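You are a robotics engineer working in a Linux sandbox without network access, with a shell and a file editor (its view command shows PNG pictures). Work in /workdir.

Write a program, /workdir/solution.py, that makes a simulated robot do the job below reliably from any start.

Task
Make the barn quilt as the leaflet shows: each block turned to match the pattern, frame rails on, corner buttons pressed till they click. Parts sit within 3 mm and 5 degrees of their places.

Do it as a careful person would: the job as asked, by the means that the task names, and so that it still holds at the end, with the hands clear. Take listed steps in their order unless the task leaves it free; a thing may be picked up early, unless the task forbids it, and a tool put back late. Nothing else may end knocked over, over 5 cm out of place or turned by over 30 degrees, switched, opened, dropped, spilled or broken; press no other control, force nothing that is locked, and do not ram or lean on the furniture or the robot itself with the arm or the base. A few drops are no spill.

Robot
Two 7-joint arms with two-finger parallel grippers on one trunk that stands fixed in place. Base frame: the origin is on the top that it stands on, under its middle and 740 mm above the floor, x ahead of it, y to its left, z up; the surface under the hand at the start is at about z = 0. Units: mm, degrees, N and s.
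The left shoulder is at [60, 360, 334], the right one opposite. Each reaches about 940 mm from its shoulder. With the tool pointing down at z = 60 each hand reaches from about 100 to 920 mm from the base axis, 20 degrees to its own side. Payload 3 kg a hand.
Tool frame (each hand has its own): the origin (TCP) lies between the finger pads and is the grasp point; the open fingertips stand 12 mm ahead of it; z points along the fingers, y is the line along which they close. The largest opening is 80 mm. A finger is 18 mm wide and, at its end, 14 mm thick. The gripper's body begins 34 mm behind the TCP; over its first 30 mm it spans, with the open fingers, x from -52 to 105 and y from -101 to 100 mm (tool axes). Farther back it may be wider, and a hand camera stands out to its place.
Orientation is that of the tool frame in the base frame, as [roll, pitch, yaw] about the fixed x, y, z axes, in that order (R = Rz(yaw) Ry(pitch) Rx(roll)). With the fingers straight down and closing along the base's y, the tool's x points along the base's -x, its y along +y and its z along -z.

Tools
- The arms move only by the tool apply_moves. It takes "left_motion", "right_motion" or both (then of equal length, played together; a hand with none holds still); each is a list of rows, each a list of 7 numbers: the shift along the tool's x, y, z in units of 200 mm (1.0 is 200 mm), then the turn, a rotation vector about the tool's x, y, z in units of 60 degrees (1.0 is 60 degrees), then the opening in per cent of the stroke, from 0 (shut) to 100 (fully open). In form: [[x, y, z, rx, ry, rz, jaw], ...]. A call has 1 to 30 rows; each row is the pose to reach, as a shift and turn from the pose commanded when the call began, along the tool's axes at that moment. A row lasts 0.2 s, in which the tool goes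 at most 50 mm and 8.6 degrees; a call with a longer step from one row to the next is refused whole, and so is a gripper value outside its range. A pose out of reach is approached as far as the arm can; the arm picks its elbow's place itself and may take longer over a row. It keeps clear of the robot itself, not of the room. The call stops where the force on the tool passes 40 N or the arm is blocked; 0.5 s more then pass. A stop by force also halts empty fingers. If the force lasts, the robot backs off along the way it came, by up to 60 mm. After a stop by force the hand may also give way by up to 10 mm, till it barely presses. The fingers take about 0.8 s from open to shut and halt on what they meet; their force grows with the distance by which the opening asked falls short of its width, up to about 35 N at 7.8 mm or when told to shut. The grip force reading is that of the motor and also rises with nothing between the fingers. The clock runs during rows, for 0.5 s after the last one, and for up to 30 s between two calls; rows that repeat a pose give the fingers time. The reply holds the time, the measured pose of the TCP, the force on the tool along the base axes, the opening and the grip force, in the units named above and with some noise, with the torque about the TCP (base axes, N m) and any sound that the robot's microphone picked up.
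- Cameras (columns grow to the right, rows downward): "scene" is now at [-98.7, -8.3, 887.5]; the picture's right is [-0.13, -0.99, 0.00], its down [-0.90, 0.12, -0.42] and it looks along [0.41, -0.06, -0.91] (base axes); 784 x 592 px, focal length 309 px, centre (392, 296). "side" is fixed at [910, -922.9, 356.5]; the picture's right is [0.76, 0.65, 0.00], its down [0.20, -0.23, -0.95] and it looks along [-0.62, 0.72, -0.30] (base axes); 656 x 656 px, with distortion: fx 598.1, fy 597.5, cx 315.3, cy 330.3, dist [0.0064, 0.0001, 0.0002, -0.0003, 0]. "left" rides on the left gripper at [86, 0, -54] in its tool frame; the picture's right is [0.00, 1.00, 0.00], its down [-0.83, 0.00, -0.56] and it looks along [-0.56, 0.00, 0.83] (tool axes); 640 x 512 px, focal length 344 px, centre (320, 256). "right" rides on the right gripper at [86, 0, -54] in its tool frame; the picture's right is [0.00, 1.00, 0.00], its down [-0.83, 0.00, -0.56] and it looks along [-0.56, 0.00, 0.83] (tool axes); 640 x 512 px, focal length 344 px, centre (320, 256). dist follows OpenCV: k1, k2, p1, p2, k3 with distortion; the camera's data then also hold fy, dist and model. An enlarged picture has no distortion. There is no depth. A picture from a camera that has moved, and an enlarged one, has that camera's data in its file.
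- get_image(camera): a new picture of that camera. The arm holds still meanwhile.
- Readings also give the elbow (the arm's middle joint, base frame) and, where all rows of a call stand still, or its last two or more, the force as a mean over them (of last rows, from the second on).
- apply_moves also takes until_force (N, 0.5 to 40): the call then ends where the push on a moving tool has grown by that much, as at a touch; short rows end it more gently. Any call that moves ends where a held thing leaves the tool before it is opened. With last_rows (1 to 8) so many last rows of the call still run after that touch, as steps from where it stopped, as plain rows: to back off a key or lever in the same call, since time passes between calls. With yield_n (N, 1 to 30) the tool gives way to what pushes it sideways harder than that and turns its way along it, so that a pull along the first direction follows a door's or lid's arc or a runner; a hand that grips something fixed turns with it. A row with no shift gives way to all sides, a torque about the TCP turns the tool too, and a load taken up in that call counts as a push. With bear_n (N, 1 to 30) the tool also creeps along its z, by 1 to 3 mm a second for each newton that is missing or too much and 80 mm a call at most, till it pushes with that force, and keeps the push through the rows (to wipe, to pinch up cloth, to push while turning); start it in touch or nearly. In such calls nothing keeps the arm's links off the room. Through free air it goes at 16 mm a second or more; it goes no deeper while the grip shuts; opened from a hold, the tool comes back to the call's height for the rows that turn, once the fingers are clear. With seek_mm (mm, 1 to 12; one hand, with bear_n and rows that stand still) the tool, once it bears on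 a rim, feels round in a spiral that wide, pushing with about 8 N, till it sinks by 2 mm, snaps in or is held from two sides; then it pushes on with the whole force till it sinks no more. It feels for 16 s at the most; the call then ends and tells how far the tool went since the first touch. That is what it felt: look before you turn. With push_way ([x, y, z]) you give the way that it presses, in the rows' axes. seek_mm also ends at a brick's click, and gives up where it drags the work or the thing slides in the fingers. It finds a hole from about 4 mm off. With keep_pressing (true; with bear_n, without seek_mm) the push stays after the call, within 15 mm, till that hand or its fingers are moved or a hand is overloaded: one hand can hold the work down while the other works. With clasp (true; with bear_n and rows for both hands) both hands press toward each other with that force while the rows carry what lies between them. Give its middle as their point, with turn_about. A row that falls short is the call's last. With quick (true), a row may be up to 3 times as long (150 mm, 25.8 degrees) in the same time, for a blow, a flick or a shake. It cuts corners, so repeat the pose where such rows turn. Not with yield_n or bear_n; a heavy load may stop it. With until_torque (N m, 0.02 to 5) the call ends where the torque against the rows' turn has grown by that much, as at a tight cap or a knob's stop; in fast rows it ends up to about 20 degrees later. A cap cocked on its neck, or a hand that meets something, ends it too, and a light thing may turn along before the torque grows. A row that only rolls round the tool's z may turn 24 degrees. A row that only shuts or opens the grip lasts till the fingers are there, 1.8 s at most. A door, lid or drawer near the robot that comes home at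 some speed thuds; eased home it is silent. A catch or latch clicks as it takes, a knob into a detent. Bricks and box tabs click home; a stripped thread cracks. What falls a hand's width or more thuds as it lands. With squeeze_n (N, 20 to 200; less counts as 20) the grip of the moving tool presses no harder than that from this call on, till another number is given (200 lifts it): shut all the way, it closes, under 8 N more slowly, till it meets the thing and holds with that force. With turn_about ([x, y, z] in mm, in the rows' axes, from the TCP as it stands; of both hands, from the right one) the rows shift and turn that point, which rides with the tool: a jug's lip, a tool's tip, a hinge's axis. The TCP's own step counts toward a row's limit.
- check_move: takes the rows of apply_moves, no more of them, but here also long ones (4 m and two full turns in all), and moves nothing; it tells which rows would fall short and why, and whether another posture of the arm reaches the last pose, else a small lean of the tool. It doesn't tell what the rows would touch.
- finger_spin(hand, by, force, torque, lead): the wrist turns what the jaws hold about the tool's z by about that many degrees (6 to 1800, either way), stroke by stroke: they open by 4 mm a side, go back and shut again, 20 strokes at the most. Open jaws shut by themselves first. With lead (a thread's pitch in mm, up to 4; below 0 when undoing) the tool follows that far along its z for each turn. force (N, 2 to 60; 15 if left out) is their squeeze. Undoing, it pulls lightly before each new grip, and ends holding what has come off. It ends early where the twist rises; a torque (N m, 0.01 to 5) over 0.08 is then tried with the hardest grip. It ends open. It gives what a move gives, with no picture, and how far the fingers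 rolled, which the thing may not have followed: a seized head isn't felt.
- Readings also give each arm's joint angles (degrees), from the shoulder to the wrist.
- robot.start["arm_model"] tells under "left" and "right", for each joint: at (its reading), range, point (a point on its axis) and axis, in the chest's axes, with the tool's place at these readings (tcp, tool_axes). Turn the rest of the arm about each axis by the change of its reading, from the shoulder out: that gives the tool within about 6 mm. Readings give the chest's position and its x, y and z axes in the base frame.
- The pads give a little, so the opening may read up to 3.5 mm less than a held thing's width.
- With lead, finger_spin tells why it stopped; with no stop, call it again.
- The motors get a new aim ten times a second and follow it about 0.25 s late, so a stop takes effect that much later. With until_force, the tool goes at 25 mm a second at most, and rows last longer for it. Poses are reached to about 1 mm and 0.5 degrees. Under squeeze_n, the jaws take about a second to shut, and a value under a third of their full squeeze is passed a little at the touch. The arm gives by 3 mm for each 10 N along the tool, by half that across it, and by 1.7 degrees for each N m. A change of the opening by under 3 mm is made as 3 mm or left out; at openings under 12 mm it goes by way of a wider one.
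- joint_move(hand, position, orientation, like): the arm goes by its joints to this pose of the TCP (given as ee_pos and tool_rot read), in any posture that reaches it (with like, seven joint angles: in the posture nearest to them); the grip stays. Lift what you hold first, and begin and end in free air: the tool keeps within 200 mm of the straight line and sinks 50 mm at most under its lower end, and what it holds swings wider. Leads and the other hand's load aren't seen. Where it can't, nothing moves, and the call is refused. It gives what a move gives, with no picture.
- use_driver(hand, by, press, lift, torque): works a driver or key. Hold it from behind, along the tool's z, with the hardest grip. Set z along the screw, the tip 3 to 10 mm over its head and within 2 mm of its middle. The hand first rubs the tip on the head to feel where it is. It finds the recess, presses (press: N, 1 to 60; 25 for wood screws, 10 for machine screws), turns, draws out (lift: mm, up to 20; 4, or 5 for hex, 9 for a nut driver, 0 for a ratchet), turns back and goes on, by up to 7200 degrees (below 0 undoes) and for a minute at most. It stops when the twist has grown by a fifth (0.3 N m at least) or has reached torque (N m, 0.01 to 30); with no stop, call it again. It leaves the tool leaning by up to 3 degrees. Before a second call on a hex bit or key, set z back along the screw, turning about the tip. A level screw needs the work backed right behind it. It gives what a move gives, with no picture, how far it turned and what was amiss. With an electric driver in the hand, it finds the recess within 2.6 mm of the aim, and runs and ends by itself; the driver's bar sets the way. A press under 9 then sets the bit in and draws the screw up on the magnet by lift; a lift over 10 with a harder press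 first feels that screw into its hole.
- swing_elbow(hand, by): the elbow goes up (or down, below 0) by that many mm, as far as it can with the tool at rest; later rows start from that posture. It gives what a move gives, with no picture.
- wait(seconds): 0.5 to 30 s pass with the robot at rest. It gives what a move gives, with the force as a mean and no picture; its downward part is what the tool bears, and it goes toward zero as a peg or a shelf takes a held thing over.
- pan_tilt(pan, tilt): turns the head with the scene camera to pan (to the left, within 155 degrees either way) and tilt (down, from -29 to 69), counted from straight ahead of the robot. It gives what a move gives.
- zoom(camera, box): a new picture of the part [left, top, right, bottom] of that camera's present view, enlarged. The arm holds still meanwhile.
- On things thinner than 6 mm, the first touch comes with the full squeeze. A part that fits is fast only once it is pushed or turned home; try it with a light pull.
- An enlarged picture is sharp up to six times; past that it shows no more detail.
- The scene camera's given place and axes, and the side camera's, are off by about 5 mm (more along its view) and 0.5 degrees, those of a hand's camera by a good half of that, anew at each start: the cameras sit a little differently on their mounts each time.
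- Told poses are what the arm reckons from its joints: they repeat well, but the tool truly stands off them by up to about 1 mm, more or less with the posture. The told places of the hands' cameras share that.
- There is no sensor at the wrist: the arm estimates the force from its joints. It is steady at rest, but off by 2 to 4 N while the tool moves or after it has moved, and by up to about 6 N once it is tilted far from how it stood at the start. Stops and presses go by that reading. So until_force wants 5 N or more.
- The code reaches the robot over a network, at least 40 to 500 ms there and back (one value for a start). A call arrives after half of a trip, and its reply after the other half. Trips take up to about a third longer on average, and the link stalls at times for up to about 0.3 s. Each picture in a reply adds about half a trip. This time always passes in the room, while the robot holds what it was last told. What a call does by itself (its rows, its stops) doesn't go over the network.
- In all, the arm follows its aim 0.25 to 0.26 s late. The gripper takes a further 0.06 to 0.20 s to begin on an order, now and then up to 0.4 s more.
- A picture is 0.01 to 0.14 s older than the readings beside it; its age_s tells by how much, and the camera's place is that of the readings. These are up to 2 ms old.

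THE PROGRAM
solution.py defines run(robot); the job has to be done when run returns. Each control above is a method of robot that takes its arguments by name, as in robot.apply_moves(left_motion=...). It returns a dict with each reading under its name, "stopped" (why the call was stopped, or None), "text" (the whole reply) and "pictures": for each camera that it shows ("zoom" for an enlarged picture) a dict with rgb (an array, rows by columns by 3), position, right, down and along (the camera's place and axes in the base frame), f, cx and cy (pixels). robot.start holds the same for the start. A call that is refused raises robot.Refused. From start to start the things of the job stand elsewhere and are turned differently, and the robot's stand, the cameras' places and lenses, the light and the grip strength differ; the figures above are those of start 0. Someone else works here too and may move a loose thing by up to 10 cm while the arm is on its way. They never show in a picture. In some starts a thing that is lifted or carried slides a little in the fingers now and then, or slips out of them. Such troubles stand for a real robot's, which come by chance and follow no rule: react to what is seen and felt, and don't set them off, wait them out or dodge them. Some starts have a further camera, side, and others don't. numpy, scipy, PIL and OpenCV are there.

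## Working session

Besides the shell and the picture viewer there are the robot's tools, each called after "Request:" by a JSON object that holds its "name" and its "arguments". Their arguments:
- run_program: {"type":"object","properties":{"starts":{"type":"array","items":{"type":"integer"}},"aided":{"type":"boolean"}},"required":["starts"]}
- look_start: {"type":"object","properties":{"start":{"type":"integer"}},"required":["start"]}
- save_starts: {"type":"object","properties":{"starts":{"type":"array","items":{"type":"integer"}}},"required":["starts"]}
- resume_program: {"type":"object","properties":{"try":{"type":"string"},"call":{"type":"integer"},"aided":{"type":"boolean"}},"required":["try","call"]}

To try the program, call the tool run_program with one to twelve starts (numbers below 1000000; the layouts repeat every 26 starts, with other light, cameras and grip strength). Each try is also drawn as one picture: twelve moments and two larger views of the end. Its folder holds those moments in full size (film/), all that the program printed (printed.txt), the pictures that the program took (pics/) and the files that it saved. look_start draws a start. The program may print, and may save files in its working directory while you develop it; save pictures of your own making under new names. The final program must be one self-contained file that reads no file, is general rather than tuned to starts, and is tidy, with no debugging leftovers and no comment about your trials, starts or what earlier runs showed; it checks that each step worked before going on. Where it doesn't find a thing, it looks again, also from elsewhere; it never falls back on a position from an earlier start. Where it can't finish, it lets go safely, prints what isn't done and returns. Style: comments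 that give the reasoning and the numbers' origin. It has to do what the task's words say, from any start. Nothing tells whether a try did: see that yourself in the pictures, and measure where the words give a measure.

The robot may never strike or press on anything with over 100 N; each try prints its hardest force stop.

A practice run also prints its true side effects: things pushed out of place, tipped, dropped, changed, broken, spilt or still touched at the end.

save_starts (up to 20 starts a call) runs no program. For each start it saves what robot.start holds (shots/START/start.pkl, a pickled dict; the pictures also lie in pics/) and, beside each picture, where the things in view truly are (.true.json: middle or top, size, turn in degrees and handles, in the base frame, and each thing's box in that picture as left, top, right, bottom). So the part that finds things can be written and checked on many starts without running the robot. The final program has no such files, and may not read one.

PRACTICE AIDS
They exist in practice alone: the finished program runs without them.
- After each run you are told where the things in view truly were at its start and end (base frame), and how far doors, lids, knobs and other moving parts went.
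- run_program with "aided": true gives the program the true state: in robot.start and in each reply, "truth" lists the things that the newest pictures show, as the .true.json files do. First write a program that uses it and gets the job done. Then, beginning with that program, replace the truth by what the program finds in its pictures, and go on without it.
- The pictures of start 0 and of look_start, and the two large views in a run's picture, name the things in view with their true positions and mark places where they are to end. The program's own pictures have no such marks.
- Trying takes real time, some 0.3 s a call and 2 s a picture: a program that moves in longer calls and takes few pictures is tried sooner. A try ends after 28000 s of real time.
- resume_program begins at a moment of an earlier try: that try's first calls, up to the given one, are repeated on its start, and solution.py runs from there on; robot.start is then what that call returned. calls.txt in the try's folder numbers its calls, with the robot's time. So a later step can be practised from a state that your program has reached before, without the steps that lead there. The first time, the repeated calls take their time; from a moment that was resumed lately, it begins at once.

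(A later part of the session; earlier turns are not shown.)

```bash
cd /workdir; cat src/d_vision.py
```

```text
# ------------------------------------------------------------------------------------ vision

# Colour classes by log(R/G) and log(B/G) less those of the table, which takes out the cast of
# camera and light: the middle of each class and its spread.
HUES = np.array([(0, 0, 0.07), (0.19, -0.11, 0.08), (0.44, -0.45, 0.11), (0.42, -1.5, 0.22),
                 (1.45, -0.12, 0.25), (-0.26, 0.58, 0.14), (-0.31, -0.42, 0.12)], np.float32)


class Camera:
    """What has been learnt about one camera: its true mount and how it shows the table."""

    def __init__(self):
        self.mount = np.eye(4)      # the true pose in the frame of the told one
        self.calibrated = False
        self.table_hue = None

    def label(self, rgb):
        logs = np.log(rgb + 6)
        hue = np.dstack([logs[..., 0] - logs[..., 1], logs[..., 2] - logs[..., 1]])
        self.follow_table(hue[::4, ::4][rgb[::4, ::4, 1] > 60])
        hue -= self.table_hue
        misfit = [((hue[..., 0] - a) ** 2 + (hue[..., 1] - b) ** 2) / spread ** 2 for a, b, spread in HUES]
        return np.argmin(misfit, 0).astype(np.uint8)

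    def follow_table(self, hues):
        """Of the pale colours the table's is the bluest; later pictures only correct it."""
        if self.table_hue is None:
            pale = hues[np.abs(hues).max(1) < 0.42]
            bluish = pale[:, 1] - pale[:, 0]
            self.table_hue = np.median(pale[bluish >= np.percentile(bluish, 88)], 0)
        for _ in range(2):
            table = hues[np.linalg.norm(hues - self.table_hue, axis=1) < 0.08]
            if len(table) > 1500:
                self.table_hue = np.median(table, 0)


class View:
    """A picture with its camera's pose and the colour class of each pixel."""

    def __init__(self, picture, camera):
        axes = np.c_[picture["right"], picture["down"], picture["along"]]
        self.told = pose(picture["position"], Rotation.from_matrix(axes).as_matrix())
        self.camera, self.focal = camera, picture["f"]
        self.centre = np.array([picture["cx"], picture["cy"]]) - 0.5      # pixel centres at whole numbers
        self.rgb = cv2.GaussianBlur(picture["rgb"].astype(np.float32), (0, 0), 0.8)
        self.labels = camera.label(self.rgb)

    @property
    def T(self):
        return self.told @ self.camera.mount

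    def local(self, points):
        T = self.T
        return (points - T[:3, 3]) @ T[:3, :3]

    def pixels(self, local):
        return self.centre + self.focal * local[..., :2] / np.maximum(local[..., 2:], 1)

    def read(self, pixels):
        height, width = self.labels.shape
        u, v = np.rint(pixels[..., 0]).astype(int), np.rint(pixels[..., 1]).astype(int)
        inside = (u >= 0) & (u < width) & (v >= 0) & (v < height)
        return np.where(inside, self.labels[v * inside, u * inside], UNSEEN)

    def labels_at(self, points):
        return self.read(self.pixels(self.local(points)))

    def paint(self, points, label):
        """Give a class to what the convex hull of these points covers."""
        local = self.local(points)
        local = local[local[:, 2] > 10]
        if len(local) > 2:
            hull = cv2.convexHull(np.rint(np.clip(self.pixels(local), -2e4, 2e4)).astype(np.int32))
            cv2.fillConvexPoly(self.labels, hull, int(label))

    def hide(self, points):
        self.paint(points, UNSEEN)

    def sketch(self, T, pieces):
        """The view as it would be if it showed nothing but a thing at pose T."""
        view = copy.copy(self)
        view.labels = np.full_like(self.labels, BACKGROUND)
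        for corners, colour in pieces:
            view.paint(apply(T, corners), colour)
        return view

    def hide_balls(self, centres, radii):
        for centre, radius in zip(centres, radii):
            sight = centre - self.T[:3, 3]
            distance = np.linalg.norm(sight)
            if distance > 1.1 * radius:
                across = np.linalg.svd(sight[None])[2][1:]
                rim = circle(radius * distance / np.sqrt(distance ** 2 - radius ** 2), 0, sides=14)
                self.hide(centre + rim[:, :2] @ across)

    def without(self, solids):
        """This view with some more things hidden."""
        view = copy.copy(self)
        view.labels = self.labels.copy()
        for points in solids:
            view.hide(points)
        return view


def outline_points(view, T, corners):
    """Points 5 px apart along the outline of a convex solid (in its frame), and the outward normals."""
    local = view.local(apply(T, corners))
    if local[:, 2].min() < 5:
        return np.zeros((0, 3)), np.zeros((0, 2))
    pixels = view.pixels(local)
    hull = cv2.convexHull(pixels.astype(np.float32), returnPoints=False)[:, 0]
    first, second = hull, np.roll(hull, -1)
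    sides = pixels[second] - pixels[first]
    lengths = np.hypot(*sides.T)
    counts = np.clip(lengths // 5, lengths > 1.5, 60).astype(int)
    side = np.repeat(np.arange(len(hull)), counts)
    share = (np.arange(len(side)) - (np.cumsum(counts) - counts)[side] + 0.5) / counts[side]
    points = corners[first[side]] + share[:, None] * (corners[second] - corners[first])[side]
    return points, sides[side, ::-1] * [1, -1] / lengths[side, None]


def find_edges(view, pixels, normals, inner, outer, span):
    """Along each normal, the strongest step from the inner to the outer class within span pixels.
    Gives the offsets, and where a step was found and where it could have been seen."""
    offsets = np.arange(-span - 5, span + 6)
    line = (pixels[:, None] + offsets[:, None] * normals[:, None]).astype(np.float32)
    labels = view.read(line)
    rgb = cv2.remap(view.rgb, line[..., 0], line[..., 1], cv2.INTER_LINEAR)
    within = labels == np.where(inner == PALE, WOOD, inner)[:, None]
    beyond = np.where((outer == BACKGROUND)[:, None], ~within & (labels != UNSEEN), labels == outer[:, None])

    def window(values, *shifts):
        return sum(values[:, 5 + k:6 + k + 2 * span] for k in shifts)

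    fits = window(within.astype(int), -4, -3, -2) + window(beyond.astype(int), 2, 3, 4) == 6
    before, after = window(rgb, -3, -2, -1), window(rgb, 1, 2, 3)
    contrast = np.log((before + 18) / (after + 18))
    strength = fits * np.where(((inner == PALE) & (outer == WOOD))[:, None], contrast.mean(2) - 0.1, np.abs(contrast).max(2))
    rows, best = np.arange(len(line)), strength.argmax(1)
    profile = (rgb * (before - after)[rows, best][:, None]).sum(2)
    slope = profile[:, :-2] - profile[:, 2:]
    peak = best + 2 + slope[rows[:, None], best[:, None] + np.arange(2, 7)].argmax(1)
    a, b, c = (slope[rows, peak + k] for k in (-1, 0, 1))
    fraction = np.clip(0.5 * (a - c) / np.minimum(a - 2 * b + c, -1e-3), -1, 1)
    visible = (labels[:, span + 1:span + 10] != UNSEEN).all(1)
    return offsets[peak + 1] + fraction, strength[rows, best] > 0.1, visible


class Edges:
    """The edges that a view shows within span mm of those in a sketch of a thing at pose T."""

    def __init__(self, view, T, pieces, span):
        sketch = view.sketch(T, pieces)
        pieces = [piece for piece in pieces if piece[1] != UNSEEN]
        traced = [outline_points(view, T, corners) for corners, _ in pieces]
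        points, normals = (np.vstack(column) for column in zip(*traced))
        inner = np.repeat([colour for _, colour in pieces], [len(each) for each, _ in traced])
        local = view.local(apply(T, points))
        pixels = view.pixels(local)
        outer = sketch.read(pixels + 3 * normals)
        keep = (sketch.read(pixels - 1.5 * normals) == inner) & (sketch.read(pixels + 1.5 * normals) == outer)
        keep &= (outer != inner) & (outer != UNSEEN) & (outer != PALE) & (view.read(pixels) != UNSEEN)
        self.view, self.visible, self.scale = view, 0, 1.0
        self.points, self.normals, self.targets = points[:0], normals[:0], pixels[:0]
        if keep.any():
            self.scale = view.focal / np.median(local[keep, 2])
            self.span = int(np.clip(span * self.scale, 2, 40))
            offsets, found, visible = find_edges(view, pixels[keep], normals[keep], inner[keep], outer[keep], self.span)
            self.visible = max(visible.sum(), found.sum())
            self.points, self.normals = points[keep][found], normals[keep][found]
            self.targets = pixels[keep][found] + offsets[found, None] * self.normals

    def misfit(self, T):
        """The misses in pixels, and their change with a step of the thing and of the camera."""
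        local = self.view.local(apply(T, self.points))
        miss = ((self.targets - self.view.pixels(local)) * self.normals).sum(1)
        gain = np.c_[self.normals, -(self.normals * local[:, :2]).sum(1) / local[:, 2]] * self.view.focal / local[:, 2:]
        in_thing = gain @ self.view.T[:3, :3].T @ T[:3, :3]
        return miss, np.c_[in_thing, np.cross(self.points, in_thing)], -np.c_[gain, np.cross(local, gain)]


def misfits(edges, T):
    return [np.concatenate(column) for column in zip(*(each.misfit(T) for each in edges))]


def weights(miss, scale):
    """Cauchy weights; neighbouring points share their errors, so each counts as 1.5 px uncertain."""
    return 1 / (1 + (miss / scale) ** 2) / 1.5 ** 2


def doubt(shifts, turns):
    """The weights of a prior with these standard deviations in mm and degrees."""
    return np.diag(1 / np.r_[shifts, np.radians(turns)] ** 2)


class Fit:
    """The pose near a guess at which a thing's outlines lie on the edges in some views.
    share: the part of the visible outline that was found; spread: the doubt left in each axis."""

    def __init__(self, views, guess, pieces, prior, spans=(6, 3, 1.5)):
        self.T = guess
        for span in spans:
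            edges = [Edges(view, self.T, pieces, span) for view in views]
            for scale in np.maximum(0.5, span * edges[0].scale * np.array([0.5, 0.25, 0.12, 0.06])):
                miss, J, _ = misfits(edges, self.T)
                weighted = J.T * weights(miss, scale)
                normal = weighted @ J + prior
                self.T = self.T @ nudge(np.linalg.solve(normal, weighted @ miss - prior @ step_of(inverse(guess) @ self.T)))
        self.count = int((np.abs(misfits(edges, self.T)[0]) < 1.5).sum())
        self.visible = sum(each.visible for each in edges)
        self.share = self.count / max(self.visible, 12)
        self.spread = np.sqrt(np.diag(np.linalg.inv(normal)))


def calibrate(camera, views, board):
    """Fit the camera's mount and the level board's pose to views of it from several sides."""
    loose = doubt([8, 8, 5], [1, 1, 4])
    starts = [Fit([view], board.T, board.pieces(view), loose, (14, 8, 4, 2)) for view in views]
    edges = [Edges(view, fit.T, board.pieces(view), 1.2) for view, fit in zip(views, starts) if fit.share > 0.5]
    if len(edges) < 2:
        return False
    prior = np.zeros((12, 12))
    prior[:6, :6] = doubt([50, 50, 0.002], [0.002, 0.002, 20])
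    prior[6:, 6:] = doubt([0.4, 0.4, 0.6], [0.04] * 3)      # a tenth of the told doubt: see below
    first = board.T = flat(*starts[0].T[:2, 3], yaw_of(starts[0].T))
    # The arm's own error of up to 1 mm is common to all points of a view, so the pictures
    # are worth some ten times less than their points suggest; the prior is tightened instead.
    for scale in (20, 20, 10, 5, 3, 3):
        miss, of_board, of_camera = misfits(edges, board.T)
        J = np.c_[of_board, of_camera]
        weighted = J.T * weights(miss, scale)
        drift = np.r_[step_of(inverse(first) @ board.T), step_of(camera.mount)]
        step = np.linalg.solve(weighted @ J + prior, weighted @ miss - prior @ drift)
        board.T, camera.mount = board.T @ nudge(step[:6]), camera.mount @ nudge(step[6:])
    camera.calibrated = True
    return True


def votes(count, **worth):
    """A table of what each colour class is worth at each of count points."""
    table = np.full((count, UNSEEN + 1), worth.pop("others", 0.0), np.float32)
    table[:, UNSEEN] = 0
    for name, value in worth.items():
        table[:, {"table": TABLE, "white": WHITE, "wood": WOOD}[name]] = value
    return table


def best_turns(view, points, table, centres, yaws):
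    """For a pattern of points put level at each centre: the best mean vote and its yaw."""
    turned = (apply(turn(2, yaws), points) @ view.T[:3, :3]).astype(np.float32)
    origins = view.local(centres).astype(np.float32)
    chunks = np.array_split(origins, 1 + len(origins) * turned.size // 1500000)
    scores = np.concatenate([table[np.arange(len(points)), view.read(view.pixels(c[:, None, None] + turned))].mean(2)
                             for c in chunks])
    return scores.max(1), yaws[scores.argmax(1)]


def pattern(kind):
    """A part's top has to show its colours, and no table may show where its foot is."""
    top = votes(len(kind.top), others=-1.0)
    top[np.arange(len(top)), kind.top_colours] = 1
    foot = votes(len(kind.foot), table=-1.0, white=float(kind.patch is not None))
    foot[:, kind.colour] = 1
    return np.r_[kind.top, kind.foot], np.r_[top, foot]


def grid_over(polygon, stride):
    """A level grid over a convex polygon's bounds, and which of its nodes lie inside."""
    low, high = polygon.min(0), polygon.max(0)
    nodes = np.dstack(np.meshgrid(np.arange(low[0], high[0], stride), np.arange(low[1], high[1], stride), [0.0]))
    inside = np.zeros(nodes.shape[:2], np.uint8)
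    cv2.fillConvexPoly(inside, cv2.convexHull(np.int32((polygon - low) / stride)), 1)
    return nodes, inside > 0


def opened(mask, size):
    return cv2.morphologyEx(mask.astype(np.uint8), cv2.MORPH_OPEN, np.ones((size, size)))


LYING_LEVEL = doubt([10, 10, 0.5], [0.2, 0.2, 10])


def find_parts(view, kind, area, z=0.0):
    """The parts of a kind that lie the right way up at height z within a convex area."""
    nodes, inside = grid_over(area, 3.0)
    labels = view.labels_at(nodes + [0, 0, z + kind.height])
    seeds = cv2.dilate(opened(labels == kind.colour, 3), np.ones((3, 3))) > 0
    centres = nodes[seeds & inside & (labels != TABLE)] + [0, 0, z]
    if not len(centres):
        return []
    yaws = np.zeros(1) if kind.round else np.arange(0, kind.period, 4.0 if kind is RAIL else 9.0)
    scores, yaws = best_turns(view, *pattern(kind), centres, yaws)
    found = []
    while scores.max() > 0.5:
        k = scores.argmax()
        guess = flat(*centres[k, :2], yaws[k], z)
        scores[(np.abs(apply(inverse(guess), centres)[:, :2]) < kind.half + 0.7 * kind.half[1]).all(1)] = 0
        fit = Fit([view], guess, kind.pieces, LYING_LEVEL, (12, 6, 2))
        if fit.share > 0.55 and fit.count > 13 and fit.spread[:2].max() < 3 and all(gap(fit.T, T) > 15 for T in found):
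            found.append(flat(*fit.T[:2, 3], yaw_of(fit.T), z))
    return found


def find_board(view, board, area):
    """The fit of the board within a convex area, or None; its yaw is taken nearest the last one."""
    around = apply(QUARTERS, lattice([BOARD_HALF + 12], np.linspace(-90, 90, 7), [0])).reshape(-1, 3)
    bare = not any(place.filled for place in board.places)
    table = np.r_[votes(len(BOARD_FACE), others=-1.0 if bare else 1.0, wood=1.0, table=-1.0),
                  votes(len(around), wood=-1.0, table=1.0)]
    nodes, inside = grid_over(area, 7.0)
    covered = ~np.isin(view.labels_at(nodes + [0, 0, BOARD_TOP]), (TABLE, UNSEEN))
    centres = nodes[inside & (cv2.blur(np.float32(covered), (15, 15)) > 0.6)]
    if not len(centres):
        return None
    scores, yaws = best_turns(view, np.r_[BOARD_FACE, around], table, centres, yaw_of(board.T) + np.arange(-45, 45, 5.0))
    k = scores.argmax()
    fit = Fit([view], flat(*centres[k, :2], yaws[k]), board.pieces(view), doubt([10, 10, 2], [0.3, 0.3, 5]), (10, 6, 3, 1.5))
    return fit if scores[k] > 0.35 and fit.share > 0.35 else None


STRAY_SIGHT = 240.0      # a part that fell is looked at from this far


def with_news(view, kind, known):
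    """A copy of a view in which NEW is added to the class of each pixel that has a colour of this
    kind of part where none of the known parts accounts for it."""
    marked = view.without([])
    for colour in {kind.colour, *kind.top_colours}:
        rest = view.without([part.corners() for part in known if part.kind.colour == colour] +
                            [apply(part.T, part.kind.patch) for part in known if colour == WHITE and part.kind.patch is not None])
        marked.labels[opened(rest.labels == colour, 4) > 0] += NEW
    return marked


def find_stray(views, kind, area, ground):
    """The pose of a part that may lie any way on the ground, from views marked by with_news; or
    None.  A crowd of poses is bred to cover the new pixels, and the best is fitted to the edges."""
    nodes, inside = grid_over(area, 5.0)
    nodes = (nodes[inside][:, None] + lattice([0], [0], (8, 18, 28, 38, 48))).reshape(-1, 3)
    labels = np.array([view.labels_at(nodes) for view in views])
    support = (labels >= NEW).sum(0) - 2 * (labels == TABLE).sum(0) - 9 * (ground.over(nodes) < 0)
    if support.max() < 1:
        return None
    colours, rows = kind.colours_at(kind.skin), np.arange(len(kind.skin))
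    table = np.full((len(rows), 2 * NEW), -1.0)
    table[:, UNSEEN], table[rows, colours], table[rows, colours + NEW] = 0, 0.2, 1
    middle = shift(z=kind.height / 2)

    def worth(poses):
        """About 1 for a part whose top shows as it should; less if it floats or is sunk in something."""
        points, normals = apply(poses, kind.skin), kind.normals @ np.swapaxes(poses[:, :3, :3], 1, 2)
        total = np.zeros(len(poses))
        for view in views:
            sight = view.T[:3, 3] - points
            distance = np.linalg.norm(sight, axis=2, keepdims=True)
            shown = np.maximum((normals * sight / distance ** 3).sum(2), 0) * STRAY_SIGHT ** 2
            shown *= (ground.over(points + 5 * sight / distance) > 0) & (ground.over(points + 15 * sight / distance) > 0)
            total += (shown * table[rows, view.labels_at(points)]).sum(1)
        height = ground.over(apply(poses @ middle, 0.85 * apply(inverse(middle), kind.skin)))
        return total / len(views) / kind.half.prod() - np.clip(-height, 0, 4).mean(1) / 2 - np.maximum(height.min(1) - 4, 0) / 30

    count = 2400
    crowd = turn(2, RANDOM.uniform(0, 360, count)) @ turn(1, RANDOM.choice((0, 0, 15, 30, 90, 90, 180), count))
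    crowd = crowd @ turn(2, 90 * RANDOM.integers(4, size=count))
    crowd[:, :3, 3] = RANDOM.choice(nodes[support == support.max()], count)
    crowd = crowd @ inverse(middle)
    levers = np.array([kind.half[1], kind.half[0], kind.half[0]])
    for size in np.geomspace(8, 0.7, 16):      # mm; the turns move the ends by as much
        best = crowd[np.argsort(-worth(crowd))[:int(12 * size)]]
        steps = np.tile(np.eye(4), (700, 1, 1))
        steps[:, :3, 3] = RANDOM.normal(0, 0.6 * size, (700, 3))
        steps[:, :3, :3] = Rotation.from_rotvec(RANDOM.normal(0, size, (700, 3)) / levers).as_matrix()
        crowd = np.r_[best, RANDOM.choice(best, 700) @ middle @ steps @ inverse(middle)]
    plain = [view.without([]) for view in views]
    for view in plain:
        view.labels %= NEW
    # A rail is nearly as high as it is wide, so only its edges tell how it is rolled.
    roll = np.degrees(np.arctan2(best[0, 2, 1], best[0, 2, 2]))
    starts = best[0] @ middle @ turn(0, [-roll, 90 - roll, 0] if kind is RAIL else [0]) @ inverse(middle)
    fits = [Fit(plain, T, kind.pieces, doubt([3, 3, 3], [6, 6, 6]), (5, 3, 1.5, 1)) for T in starts]
    fit = max(fits, key=lambda fit: fit.share + 0.1 * (lean_of(fit.T) < 30))
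    bred, fitted = worth(np.array([best[0], fit.T]))
    print("worth", bred, fitted, [(round(fit.share, 2), round(lean_of(fit.T))) for fit in fits])
    if bred < 0.25 or fit.share < 0.35:
        return None
    return right_way_up(plain, kind, fit.T if fitted > 0.75 * bred else best[0])      # hidden edges mislead a fit


def right_way_up(views, kind, T):
    """A part without a pattern has the same outline upside down; its socket, a dark spot in the
    middle of the underside, tells which it is.  With neither face in view the top is taken to be up."""
    if kind.patch is not None:
        return T
    flipped = T @ shift(z=kind.height) @ turn(0, 180)
    facing, k, view = max(((U[:3, 2] @ sight / np.linalg.norm(sight), k, view) for k, U in enumerate((T, flipped))
                           for view in views for sight in [view.T[:3, 3] - U[:3, 3]]), key=lambda option: option[0])
    shown, other = (T, flipped) if k == 0 else (flipped, T)
    points = np.r_[circle(1.5, kind.height, sides=6), lattice((-2, 0, 2), np.array([-1, 1]) * (kind.half[1] - 4), [kind.height])]
    pixels = np.float32(view.pixels(view.local(apply(shown, points))))
    light = cv2.remap(view.rgb, pixels[None, :, 0], pixels[None, :, 1], cv2.INTER_LINEAR)[0].sum(1)
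    print("socket", facing, np.median(light[:6]) / max(np.median(light[6:]), 1), lean_of(shown))
    return other if facing > 0.3 and np.median(light[:6]) < 0.8 * np.median(light[6:]) else shown
```

```bash
cd /workdir; cat dev/real.py | head -60; cat > /tmp/t3.py <<'EOF'
exec(open('/workdir/dev/real.py').read())
np.set_printoptions(precision=0,linewidth=220,suppress=True)
rows=[]
for d in sorted(glob.glob('/workdir/runs/013_*')):
    L=pickle.load(open(d+'/calls.pkl','rb'));prev=L[0][2]
    for k,(n,kw,r) in enumerate(L):
        if n=='joint_move':
            h=kw['hand'];q=np.array(kw['like'])*SIGNS[h]+ZEROS[h]
            rows.append((d[-7:],k,h[0],-1 if isinstance(r,str) else int(apart(h,q,postures(r)[h])),q,postures(prev)[h],r if isinstance(r,str) else postures(r)[h],link_frames(h,q)[4,:3,3],tool_at(h,q)[:3,3], None if isinstance(r,str) else r['stopped']))
        if isinstance(r,dict) and 'left_joint angles' in r and n!='check_move': prev=r
pickle.dump(rows,open('/tmp/jm13.pkl','wb'))
import collections
print(collections.Counter((r[0],'ref' if r[3]<0 else 'dev' if r[3]>25 else 'ok') for r in rows))
print(collections.Counter(r[6][:90] for r in rows if r[3]<0))
for r in rows:
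    if r[3]<0 or r[3]>25: print(*r[:4],'goal',r[4],'from',r[5],'got',r[6] if r[3]>0 else r[6][-60:],r[9] or '')
EOF
python /tmp/t3.py
```

```text
# rebuild views of a recorded real run
exec(open('/workdir/dev/load.py').read());exec(open('/workdir/dev/world.py').read());exec(open('/workdir/dev/diag.py').read())
import os
class Run:
    def __init__(s,name):
        s.dir=f'/workdir/runs/{name}';s.L=pickle.load(open(s.dir+'/calls.pkl','rb'));s.cams={n:Camera() for n in ('scene','left','right')}
        files=sorted(glob.glob(s.dir+'/pics/*.json'));s.files={}
        meta=[(f,json.load(open(f))) for f in files if 'true' not in f];k=0
        for i,(n,kw,r) in enumerate(s.L):
            if n in('get_image','zoom'):
                c,p=list(r['pictures'].items())[0]
                for j in range(k,len(meta)):
                    f,m=meta[j]
                    if f.endswith('_'+c+'.json') and np.allclose(m['position'],p['position'],atol=.11) and np.allclose(m['along'],p['along'],atol=2e-3): s.files[i]=f[:-5]+'.png';k=j+1;break
    def pic(s,i):
        n,kw,r=s.L[i];c,p=list(r['pictures'].items())[0];return dict(p,rgb=cv2.imread(s.files[i])[:,:,::-1].copy())
    def reading(s,i):
        while not isinstance(s.L[i][2],dict) or 'right_joint angles' not in s.L[i][2] or s.L[i][0]=='check_move': i-=1
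        return s.L[i][2]
    def tool(s,i,h='right'):
        r=s.reading(i);return pose(r[h+'_ee_pos'],Rotation.from_euler('xyz',r[h+'_tool_rot'],degrees=True).as_matrix())
    def view(s,i):
        name=s.L[i][1]['camera'];r=s.reading(i);v=View(s.pic(i),s.cams[name]);hide_robot(v,postures(r),name)
        if name!='scene': hide_fingers(v,r[name+'_width'])
        return v
    def truth(s,i): return s.L[i][2].get('truth')
    def pics(s,a=0,b=10**6): return [i for i in s.files if a<=i<=b]
    def board_truth(s,i):
        t=[t for t in s.truth(i) or [] if t['name'][0]=='q'];return flat(*t[0]['centre'][:2],t[0]['yaw']) if t else []
    def calib(s,h='right'):
        I=[i for i in s.pics() if s.L[i][1]['camera']==h][:3];b=Board(s.board_truth(I[0]));calibrate(s.cams[h],[s.view(i) for i in I],b);return b
    def grips(s,h='right'):
        """calls in which the fingers shut on something"""
        return [i for i,(n,kw,r) in enumerate(s.L) if n=='apply_moves' and isinstance(r,dict) and h+'_motion' in kw and kw[h+'_motion'][0][6]==0 and r[h+'_width']>15 and s.reading(i-1)[h+'_width']>r[h+'_width']+4]
    def board_at(s,i):
        """the board with its filled places, by the truth of the pictures up to call i"""
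        T=next(T for k in range(i,-1,-1) if isinstance(s.L[k][2],dict) for T in [s.board_truth(k)] if len(T));b=Board(T)
        for k in range(max(i-400,0),i+1):
            for t in (isinstance(s.L[k][2],dict) and s.truth(k)) or []:
                if t['name'] in NAME and abs(t['foot_top_z'][0]-12)<1.5:
                    B=s.board_truth(k);B=B if len(B) else T
                    for p in b.open_places(NAME[t['name']]):
                        if gap(B@p.on_board,shift(*t['centre']))<5: p.filled=True
        return b
def edges_pic(v,T,pieces,span=1.5):
    im=canvas(v);e=Edges(v,T,pieces,span);m=e.misfit(T)[0];sk=v.sketch(T,pieces).labels;im[cv2.morphologyEx(sk,cv2.MORPH_GRADIENT,np.ones((2,2)))>0]=(255,255,0)
    for p,d in zip(e.targets,m): cv2.circle(im,tuple(np.int32(p)),2,(0,255,0) if abs(d)<1.5 else (0,0,255),-1)
    return im
def fine_board(R,i):
    """board pose from the truth of the board and its seated parts in this reply"""
    tr=R.truth(i) or [];T=R.board_truth(i)
    if not len(T): return None
    b=R.board_at(i);A=[[0,0]];B=[T[:2,3]]
    for t in tr:
        for p in b.places:
            if NAME.get(t['name']) is p.kind and abs(t['foot_top_z'][0]-12)<1.5 and gap(T@p.on_board,shift(*t['centre']))<5: A.append(p.on_board[:2,3]);B.append(t['centre'][:2])
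    A,B=np.array(A,float),np.array(B,float);a,c=A-A.mean(0),B-B.mean(0);y0=np.radians(yaw_of(T))
    y=np.arctan2((a[:,0]*c[:,1]-a[:,1]*c[:,0]).sum()+1e4*np.sin(y0),(a*c).sum()+1e4*np.cos(y0));U=turn(2,np.degrees(y));U[:2,3]=B.mean(0)-U[:2,:2]@A.mean(0);b.T=U;return b

def load_snap(name,call):
Counter({('_start8', 'ok'): 99, ('_start5', 'ok'): 98, ('_start1', 'ok'): 90, ('_start0', 'ok'): 87, ('_start0', 'dev'): 8, ('_start1', 'dev'): 8, ('_start0', 'ref'): 3, ('_start1', 'ref'): 2, ('_start5', 'ref'): 2, ('_start8', 'ref'): 1})
Counter({'it found no way there; nothing moved': 8})
_start0 19 r -1 goal [  -3.  -62.    5. -128.   -1.   69.  -59.] from [ -55.  -41.    1. -149.  -31.  106.   21.] got it found no way there; nothing moved 
_start0 20 r -1 goal [ -68.  -60.    4. -121.  -13.   54.  -64.] from [ -55.  -41.    1. -149.  -31.  106.   21.] got it found no way there; nothing moved 
_start0 25 r 31 goal [-101.  -75.   -2. -150.   -9.   83.  -96.] from [ -65.  -59.   14. -113.   -3.   66.  -98.] got [ -95.  -75.   -4. -150.  -12.   82.  -92.] 
_start0 29 r 147 goal [ -95.  -73.   31. -132.   -7.   72.  -73.] from [ -43.  -63.   22. -152.   -0.  101.  -20.] got [ -69.  -60.   23. -131.  -17.   67.  -52.] 
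_start0 31 r 30 goal [ -70.  -59.   25. -105.   24.   67.  -89.] from [-53. -71.  -9. -80. -10.  56.   3.] got [ -64.  -56.   25. -106.   20.   69.  -85.] 
_start0 40 r 170 goal [ -61.  -72.   18. -118.   -1.   65.  -90.] from [ -70.  -55.    0. -161.  -13.   96.  -93.] got [ -26.  -62.   15. -117.  -14.   62.  -64.] 
_start0 45 r 114 goal [  4. -70.   4. -96.  -5.  60.  47.] from [ -22.  -52.   34. -150.    8.   95.  -61.] got [ 29. -67.  10. -95. -17.  56.  66.] 
_start0 65 r 29 goal [ -95.  -54.   21. -129.   19.   73.  -46.] from [-106.  -35.   16. -144.  -36.   91.  -23.] got [ -88.  -52.   18. -129.   17.   74.  -42.] 
_start0 75 r -1 goal [-125.  -67.   -4. -135.   20.   94.  -87.] from [ -81.  -29.  -15. -145.    4.  118.  -79.] got it found no way there; nothing moved 
_start0 83 r 31 goal [-112.  -61.   19. -104.   22.   51.  -26.] from [-77. -27.  21. -77.   0.  55.  12.] got [-104.  -59.   18. -105.   20.   54.  -21.] 
_start0 96 r 53 goal [ -96.  -51.  -27. -107.    9.   78.  -57.] from [-82. -28. -25. -66.  -9.  58. -79.] got [-108.  -46.  -23. -107.   16.   76.  -65.] 
_start1 5 l -1 goal [  -3.  -57.   -2. -119.    0.   62.  -64.] from [ -19.  -27.   -4. -113.    0.   86.  -75.] got it found no way there; nothing moved 
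_start1 27 r 256 goal [ -51.  -66.  -18. -109.   16.   55.  -92.] from [ -18.  -35.  -12. -150.   -6.  115.  -59.] got [-112.  -50.  -10. -103.   28.   36. -139.] 
_start1 46 r 288 goal [ -73.  -70.  -23. -110.  -19.   45.  -54.] from [-104.  -42.   16. -144.  -25.  121.   61.] got [-139.  -50.  -12. -113.   -4.   57. -106.] 
_start1 47 r 26 goal [-114.  -62.    6. -117.   15.   67.    1.] from [-139.  -50.  -12. -113.   -4.   57. -106.] got [-108.  -61.    4. -117.   13.   68.    4.] 
_start1 75 r 161 goal [-39. -65.  30. -97.  -6.  67.  33.] from [ -64.  -40.  -22. -141.  -16.   99.   19.] got [ -4. -46.  32. -95. -26.  58.  58.] 
_start1 82 r 107 goal [-30. -53.  24. -86. -12.  48.  53.] from [ -66.  -18.   -7. -141.   20.  128.   -3.] got [ -2. -44.  23. -84. -22.  42.  73.] 
_start1 85 r 112 goal [ -11.  -68.  -21. -111.  -15.   53.   60.] from [-51. -24.  -6. -88. -27.  62.  18.] got [ -34.  -61.  -20. -112.   -8.   58.   41.] 
_start1 91 r 247 goal [-97. -66.  10. -87.  23.  51.  -7.] from [-37. -34.  -4. -93.   5.  58. -44.] got [-36. -51.  19. -89.  -9.  58.  38.] 
_start1 96 r -1 goal [ -87.  -20.   15. -161.   31.  145.  -88.] from [-110.  -30.  -17. -119.   21.   95.   60.] got it found no way there; nothing moved 
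_start1 99 r 216 goal [ -72.  -68.   19. -103.    5.   63.   -9.] from [ -20.  -36.    1. -151.   -4.  112.   49.] got [ -22.  -53.   17. -102.  -17.   58.   28.] 
_start5 5 l -1 goal [  -9.  -56.   -6. -108.    2.   52.   -1.] from [-22. -15.  -6. -92.   2.  77. -44.] got it found no way there; nothing moved 
_start5 79 r -1 goal [   1.  -29.  -76. -167.  -63.  139. -162.] from [  37.   -7.  -45. -159.   22.  154.  121.] got it found no way there; nothing moved 
_start8 5 l -1 goal [ -20.  -57.   -2. -119.    0.   61.  -37.] from [ -29.  -24.   -2. -108.    1.   85.  -61.] got it found no way there; nothing moved 
```

```bash
cd /workdir; cat > /tmp/t4.py <<'EOF'
exec(open('/workdir/dev/real.py').read())
np.set_printoptions(precision=0,linewidth=220,suppress=True)
rows=pickle.load(open('/tmp/jm13.pkl','rb'))
out=[]
for r in rows:
    h={'l':'left','r':'right'}[r[2]];q,p=r[4],r[5];Q=p+np.linspace(0,1,21)[:,None]*(q-p);F=link_frames(h,Q);P=F[:,8,:3,3]
    d=P[-1]-P[0];s=np.clip((P-P[0])@d/(d@d+1e-9),0,1);off=np.linalg.norm(P-P[0]-s[:,None]*d,axis=1).max();sink=min(P[0,2],P[-1,2])-P[:,2].min()
    W=F[-1,5,:3,3];az=turn(2,q[0])[:2,0]
    wr=np.hypot(*(W[:2]-SHOULDERS[h]));wf=(W[:2]-SHOULDERS[h])@az
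    out.append((r,int(off),int(sink),int(np.linalg.norm(d)),int(wr),int(wf),int(W[2]),int(np.hypot(*(P[-1,:2]-SHOULDERS[h])))))
print('off sink len wrist_r wrist_fwd wrist_z tool_r')
for o in sorted(out,key=lambda o:o[4])[:75]:
    r=o[0];print(r[0],*r[1:4],np.int32(r[4]).tolist(),*o[1:])
print()
for o in sorted(out,key=lambda o:o[4])[75:]:
    r=o[0]
    if r[3]<0 or r[3]>20: print(r[0],*r[1:4],np.int32(r[4]).tolist(),*o[1:])
print(max(o[1] for o in out if o[0][3]>=0),max(o[2] for o in out if o[0][3]>=0))
EOF
python /tmp/t4.py
```

```text
off sink len wrist_r wrist_fwd wrist_z tool_r
_start0 23 r 1 [-47, -34, 0, -64, -14, 64, 67] 28 0 321 5 5 1015 198
_start0 6 l 1 [18, -37, 0, -71, 0, 49, -54] 11 0 114 14 14 1000 157
_start0 5 l 1 [-24, -38, 0, -66, 0, 50, -56] 30 0 369 19 -19 1009 137
_start8 9 l 15 [98, -59, 0, -110, 0, 51, -37] 18 0 127 20 19 869 107
_start1 9 l 15 [98, -59, 0, -110, 0, 51, -39] 13 0 113 21 19 868 107
_start5 9 l 16 [98, -59, 0, -110, 0, 51, -38] 14 0 111 21 19 868 107
_start5 8 l 5 [44, -57, -3, -109, 1, 51, -20] 15 0 119 39 28 873 117
_start1 52 r 17 [-98, -71, -3, -133, 24, 59, 13] 13 0 323 40 30 762 125
_start1 70 r 2 [-42, -43, -2, -72, 12, 53, -15] 42 0 316 45 -39 995 125
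_start0 7 l 0 [62, -37, 0, -75, 0, 49, -51] 12 0 128 49 49 987 177
_start8 8 l 6 [39, -58, -1, -114, 0, 56, -37] 21 0 153 49 47 850 136
_start1 47 r 26 [-113, -61, 5, -116, 14, 66, 0] 31 0 248 52 28 842 176
_start1 8 l 1 [47, -58, -1, -115, 0, 57, -51] 16 0 138 53 52 849 140
_start0 87 r 3 [-70, -45, 7, -81, -13, 61, 85] 6 0 105 58 -17 972 153
_start1 28 r 8 [-61, -64, -2, -127, 0, 65, 42] 9 0 137 59 56 790 154
_start1 78 r 5 [-70, -33, -2, -69, 2, 47, 52] 11 0 195 59 56 1001 183
_start5 5 l -1 [-8, -56, -5, -108, 1, 52, -1] 30 0 317 59 35 876 127
_start5 7 l 4 [-8, -56, -5, -108, 1, 52, -1] 7 0 155 59 35 876 127
_start0 66 r 7 [-44, -41, -8, -77, -3, 51, -8] 39 0 303 62 7 981 164
_start0 58 r 3 [-65, -32, 3, -51, -17, 63, 65] 57 0 271 65 -62 1034 146
_start0 20 r -1 [-68, -60, 4, -121, -13, 54, -63] 37 0 307 69 62 820 127
_start0 25 r 31 [-100, -74, -2, -150, -9, 82, -96] 35 0 294 69 67 672 185
_start0 75 r -1 [-125, -66, -3, -135, 20, 94, -87] 47 0 333 73 68 751 239
_start0 56 r 4 [-106, -33, -4, -50, -9, 49, 73] 18 0 241 75 -71 1034 127
_start0 101 r 2 [-6, -46, 8, -91, -2, 52, 94] 42 0 272 75 34 937 158
_start8 5 l -1 [-20, -57, -2, -118, 0, 61, -37] 19 0 257 76 74 830 163
_start8 7 l 1 [-20, -57, -2, -118, 0, 61, -37] 4 0 126 76 74 830 163
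_start1 19 r 14 [-11, -74, 9, -144, -17, 53, -85] 36 0 286 77 49 701 83
_start0 8 l 11 [106, -36, 0, -79, 0, 50, -49] 14 0 141 83 83 972 194
_start1 5 l -1 [-2, -56, -2, -119, 0, 62, -63] 22 0 249 83 82 827 170
_start1 7 l 1 [-2, -56, -2, -119, 0, 62, -63] 5 0 123 83 82 827 170
_start1 16 r 7 [-103, -53, -7, -88, -4, 53, -44] 83 0 470 83 -54 947 120
_start0 19 r -1 [-2, -61, 5, -127, -1, 69, -59] 72 0 388 85 76 787 179
_start1 18 r 9 [-49, -46, -8, -94, 17, 62, 15] 11 0 56 90 54 925 193
_start0 41 r 3 [-13, -45, 7, -96, -6, 69, -1] 0 0 134 94 74 919 227
_start0 88 r 9 [-25, -63, 10, -127, 31, 63, 75] 60 0 367 97 55 787 209
_start0 26 r 1 [-68, -68, -11, -116, -13, 55, -9] 13 0 172 98 -36 837 134
_start0 86 r 1 [-50, -39, 2, -88, -11, 53, 18] 6 0 194 100 97 942 202
_start1 65 r 0 [-6, -58, 10, -117, 0, 60, -57] 6 0 175 101 60 830 163
_start0 73 r 20 [-29, -74, 14, -135, 20, 53, -7] 10 0 241 104 13 741 142
_start0 16 r 22 [-5, -62, 12, -122, 25, 60, -75] 46 0 268 108 44 808 202
_start1 62 r 2 [5, -50, 6, -110, -16, 61, -86] 41 0 272 110 95 861 194
_start0 79 r 1 [-50, -64, -13, -126, 15, 67, 96] 36 0 229 111 49 784 158
_start0 69 r 1 [-15, -63, -7, -138, -12, 89, -16] 20 0 194 112 99 727 248
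_start0 24 r 6 [-63, -58, 14, -112, -3, 66, -97] 13 0 247 117 26 847 177
_start0 91 r 14 [-124, -71, -11, -158, -2, 85, 43] 13 0 148 119 103 610 188
_start1 40 r 0 [-30, -50, -1, -114, -7, 51, -19] 55 0 353 122 121 839 164
_start0 77 r 11 [-100, -47, 4, -108, -12, 63, 18] 46 0 348 123 117 864 216
_start1 41 r 6 [-10, -61, 0, -140, 21, 84, -42] 18 0 212 123 123 712 240
_start1 69 r 23 [-96, -57, 9, -127, 3, 76, -23] 23 0 174 129 107 777 228
_start0 62 r 3 [-79, -46, -8, -106, -15, 77, -6] 37 0 340 132 112 873 279
_start1 63 r 21 [-52, -63, 7, -147, -13, 76, -83] 32 0 283 133 125 668 189
_start1 101 r 18 [-92, -45, -6, -106, -17, 63, -87] 112 0 468 139 127 867 242
_start0 49 r 3 [-24, -47, 11, -69, 2, 68, 0] 51 0 361 141 -115 989 142
_start1 93 r 15 [-95, -46, -15, -98, -1, 51, 7] 35 0 266 147 67 899 189
_start0 99 r 9 [-90, -59, -7, -86, 4, 64, -90] 28 0 246 149 -136 941 73
_start0 46 r 1 [0, -61, -14, -138, -2, 90, -7] 53 0 354 150 113 715 259
_start1 42 r 5 [7, -56, 14, -127, -20, 70, -23] 10 0 74 153 108 768 205
_start1 100 r 18 [-47, -45, 19, -87, 14, 68, -72] 8 0 126 153 8 936 267
_start1 20 r 20 [-74, -53, -7, -128, 7, 67, -61] 31 0 156 155 144 762 205
_start1 33 r 1 [-19, -25, 0, -70, -10, 53, 87] 32 0 313 156 156 982 273
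_start0 40 r 170 [-61, -71, 18, -117, -1, 65, -90] 61 0 385 157 -59 814 140
_start1 34 r 8 [4, -49, 12, -116, -9, 63, -83] 24 0 253 158 125 820 210
_start0 83 r 31 [-111, -60, 18, -104, 21, 51, -26] 21 0 127 159 -42 874 201
_start0 90 r 6 [-99, -60, 4, -164, -4, 102, 95] 22 0 223 159 157 550 242
_start1 17 r 2 [-79, -57, 18, -95, -15, 68, -77] 26 0 203 162 -65 904 146
_start0 55 r 11 [-97, -24, -6, -69, 16, 62, -85] 46 0 381 163 157 985 304
_start0 72 r 0 [0, -48, 20, -86, 8, 47, 98] 68 0 457 164 -35 937 188
_start1 27 r 256 [-51, -66, -18, -108, 15, 55, -91] 92 0 482 164 -67 853 89
_start1 59 r 5 [-7, -64, -20, -148, 0, 90, 98] 27 0 189 165 111 647 239
_start1 92 r 3 [-66, -47, 11, -115, -4, 61, 43] 30 0 254 168 141 822 215
_start0 61 r 0 [-93, -40, 10, -51, -7, 56, -74] 86 0 458 169 -157 1016 74
_start0 13 r 4 [-77, -34, -4, -91, -3, 65, 95] 80 0 480 170 165 918 286
_start0 15 r 11 [-69, -59, 20, -124, 6, 68, 93] 69 0 424 171 65 778 217
_start1 23 r 4 [-73, -52, 5, -133, -4, 97, -82] 53 0 366 173 168 729 310

_start0 45 r 114 [4, -70, 4, -95, -5, 59, 46] 100 0 490 183 -179 899 15
_start1 85 r 112 [-10, -68, -21, -111, -15, 53, 59] 35 0 184 186 -75 835 183
_start1 99 r 216 [-71, -67, 18, -103, 5, 62, -9] 101 0 427 191 -114 866 161
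_start0 65 r 29 [-94, -54, 21, -128, 19, 72, -46] 18 0 324 200 124 742 264
_start1 82 r 107 [-30, -53, 23, -86, -12, 47, 52] 171 0 667 203 -85 925 134
_start0 31 r 30 [-70, -58, 25, -105, 24, 67, -89] 50 0 444 205 -28 852 279
_start1 91 r 247 [-97, -65, 10, -86, 23, 51, -6] 70 0 208 212 -196 920 160
_start1 46 r 288 [-72, -70, -23, -109, -19, 45, -54] 67 0 406 213 -103 830 193
_start0 29 r 147 [-95, -72, 30, -132, -6, 72, -72] 23 0 184 216 -5 715 184
_start0 84 r 24 [-111, -71, 3, -91, 15, 50, -93] 14 0 174 220 -218 901 95
_start0 96 r 53 [-95, -50, -27, -107, 8, 78, -57] 10 0 127 221 50 837 279
_start5 79 r -1 [0, -28, -76, -167, -63, 139, -161] 44 0 348 249 71 326 298
_start1 66 r 22 [-28, -58, -21, -74, 5, 49, -91] 54 0 346 269 -218 934 140
_start1 96 r -1 [-87, -19, 15, -160, 31, 144, -87] 82 0 476 276 265 408 380
_start1 75 r 161 [-39, -64, 30, -96, -6, 66, 32] 149 0 614 280 -145 853 211
171 48
```

```bash
cd /workdir; cat dev/world.py dev/load.py; cat dev/sim.py; cat dev/par.sh; cat dev/diag.py
```

```text
# true layouts for the offline work
import sys;sys.path.insert(0,'/workdir/dev')
from lay import things
NAME={'yellow block':CENTRE,'blue striped block':STRIPED,'red triangle block':TRIANGLE,'green frame rail':RAIL,'white corner button':BUTTON}
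ROOMS=pickle.load(open('/workdir/dev/rooms.pkl','rb'))
def room_of(i):
    r=Room.__new__(Room);r.__dict__.update(ROOMS[i]);r.clutter=np.zeros((0,3));return r
def layout(i,seed=0):
    th=things(i);rng=np.random.default_rng(seed+i)
    b=[t for t in th if t['name'][0]=='q'][0];board=Board(flat(*b['centre'][:2],b['yaw']))
    parts=[Part(NAME[t['name']],flat(*t['centre'][:2],t['yaw']+(90*rng.integers(4) if NAME[t['name']] is not RAIL else 0))) for t in th if t['name'] in NAME]
    room=room_of(i)
    while sum(p.kind is BUTTON for p in parts)<4:
        bs=[p for p in parts if p.kind is BUTTON];c=bs[rng.integers(len(bs))].T[:2,3]+rng.uniform(-110,110,2);n=Part(BUTTON,flat(*c,0));big=apply(n.T,circle(35,0))
        if all(overlap(big,s)==0 for s in [p.corners() for p in parts]+[apply(board.T,SLAB)]) and room.clearance(np.array([[*c,20]]))[0]>40 and np.hypot(*(c-[60,-360]))>170: parts.append(n)
    return room,board,parts
def _kind(n): return [k for k in STEPS if k.name==n][0]
Kind.__reduce__=lambda s:(_kind,(s.name,))
import glob,pickle,json,time,sys
_src=''.join(open(f).read() for f in sorted(glob.glob('/workdir/src/[a-z]_*.py')))
open('/workdir/dev/_all.py','w').write(_src)
exec(compile(_src,'/workdir/dev/_all.py','exec'))
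np.set_printoptions(suppress=True,precision=2,linewidth=180)
PAL=np.array([(200,160,120),(255,255,255),(40,90,150),(0,220,240),(0,0,220),(220,40,0),(0,160,0),(40,40,40)],np.uint8)
def postures(r): return {h:np.array(r[h+'_joint angles'])*SIGNS[h]+ZEROS[h] for h in SIGNS}
def canvas(v,labels=False):
    im=v.rgb[:,:,::-1].astype(np.uint8).copy()
    if labels: return PAL[v.labels]
    im[v.labels==UNSEEN]//=2;return im
def draw(im,v,P,col=(255,0,255)):
    l=v.local(P);l=l[l[:,2]>10]
    if len(l)>2: cv2.polylines(im,[cv2.convexHull(np.int32(v.pixels(l)*8))],True,col,1,shift=3)
def sheet(ims,cols,out='/workdir/dev/a.png',sc=1):
    ims=[cv2.resize(a,None,fx=sc,fy=sc,interpolation=cv2.INTER_AREA) for a in ims]
    H=max(a.shape[0] for a in ims);W=max(a.shape[1] for a in ims)
    ims=[cv2.copyMakeBorder(a,0,H-a.shape[0],0,W-a.shape[1],0) for a in ims]
    while len(ims)%cols: ims.append(ims[0]*0)
    cv2.imwrite(out,np.vstack([np.hstack(ims[k:k+cols]) for k in range(0,len(ims),cols)]))
import os;os.environ['OMP_NUM_THREADS']=os.environ['OPENBLAS_NUM_THREADS']='1'
exec(open('/workdir/dev/load.py').read());exec(open('/workdir/dev/world.py').read());exec(open('/workdir/dev/diag.py').read());exec(open('/workdir/dev/fake.py').read())
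import io,contextlib,traceback,copy
cv2.setNumThreads(1)
if os.path.exists('/workdir/dev/troubles.py'): exec(open('/workdir/dev/troubles.py').read())
_step=Job.step
def snap(i,n): return pickle.load(open(f'/workdir/dev/sim/{i}_{n}.pkl','rb'))
def one(i,seed=0,trouble=None):
    f=Fake(i,seed,trouble);out=io.StringIO();t0=time.time();n=[0]
    f.start=dict(f.start,pictures={'scene':f.start['pictures']['scene']})
    for x in glob.glob(f'/workdir/dev/sim/{i}_*.pkl'): os.remove(x)
    def step(job,*a):
        n[0]+=1;print('STEP',n[0]);last,f.last=f.last,None;pickle.dump((job,a),open(f'/workdir/dev/sim/{i}_{n[0]}.pkl','wb'));f.last=last
        if n[0]>60: raise RuntimeError('too many steps')
        return _step(job,*a)
    Job.step=step
    with contextlib.redirect_stdout(out):
        try: run(f)
        except Exception: traceback.print_exc(file=out);cv2.imwrite(f'/workdir/dev/sim/{i}.png',f.last[:,:,::-1]) if f.last is not None else 0
    Job.step=_step
    open(f'/workdir/dev/sim/{i}.txt','w').write(out.getvalue());L=out.getvalue().splitlines();notes=[];k=0
    for l in L:
        if l.startswith('STEP'): k=l[5:]
        elif re.match(r'\d+ s: ',l) and 'is in place' not in l and 'finished' not in l:
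            m=l.split(': ',1)[1];a=re.match(r'the (\w)\w+ hand has set a (\w)',m)
            m=a[1].upper()+a[2] if a else 'SLIDE' if 'is slid' in m else f'#{k} '+m.replace('the ','')[:34]
            if not notes or a or notes[-1].split(' ',1)[-1]!=m.split(' ',1)[-1]: notes.append(m)
    print(i,'OK' if not f.board.open_places() and 'Traceback' not in out.getvalue() else f'FAIL{17-len(f.board.open_places())}',f't={f.t:.0f} cpu={time.time()-t0:.0f} e={max([x for x in f.log if not isinstance(x,str)],default=0)}',f.minclear if f.minclear[0]<-4 else '',[x for x in f.log if isinstance(x,str)][:4] or '',', '.join(notes[:14]),L[-1][:80] if 'Traceback' in out.getvalue() and 'Setback' not in L[-1] else '',flush=True)
if __name__=='__main__':
    os.makedirs('/workdir/dev/sim',exist_ok=True)
    for i in sys.argv[1:]: one(int(i),int(os.environ.get('SEED',0)),Trouble(int(i)+100*int(os.environ.get('SEED',0))) if os.environ.get('TROUBLE') else None)
cd /workdir; echo "$@" | tr ' ' '\n' | xargs -P2 -I{} python dev/sim.py {} 2>&1 | cut -c1-330
def why(m,q,load):
    frames=link_frames(m.hand,q);balls,tool=ball_centres(frames),frames[8];mv,w,l=balls[MOVING],balls[WRIST],apply(tool,load)
    g={'room':m.room.clearance(mv)-BALL_RADIUS[MOVING],'other':ball_gaps(mv,*m.other)-18-BALL_RADIUS[MOVING],'self':ball_gaps(w,balls[SHOULDER],BALL_RADIUS[SHOULDER])-BALL_RADIUS[WRIST]-12,'low':balls[LIMB,2]-BALL_RADIUS[LIMB]-45,'loadroom':m.room.clearance(l),'loadbase':ball_gaps(l,BASE_CENTRES,BASE_RADII)-3}
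    for h,at in SHOULDERS.items(): g['keep'+h[0]]=outside(np.linalg.norm(w[:,:2]-at,axis=-1)-BASE_RADIUS,w[:,2]-BASE_TOP)-KEPT_OFF
    C={'room':mv,'other':mv,'self':w,'keepl':w,'keepr':w}
    return {k:(int(v.min()),*([np.int32(C[k][v.argmin()]).tolist()] if k in C else [])) for k,v in g.items() if v.min()<5}
def best(m,poses,load,tags,n=4):
    res=[]
    for sw in (0,45,-45,80,-80):
        q,ok=reach(m.hand,first_guess(m.hand,poses,sw),poses,40);c=m.gaps(q,load).min(-1)
        res+=[(c[k],sw,k,q[k]) for k in np.flatnonzero(ok)]
    res.sort(key=lambda r:-r[0]);seen=set()
    for c,sw,k,q in res:
        if k in seen: continue
        seen.add(k);print('   ',m.hand,tags[k],sw,int(c),np.int32(q),why(m,q,load))
        if len(seen)>=n: break
```

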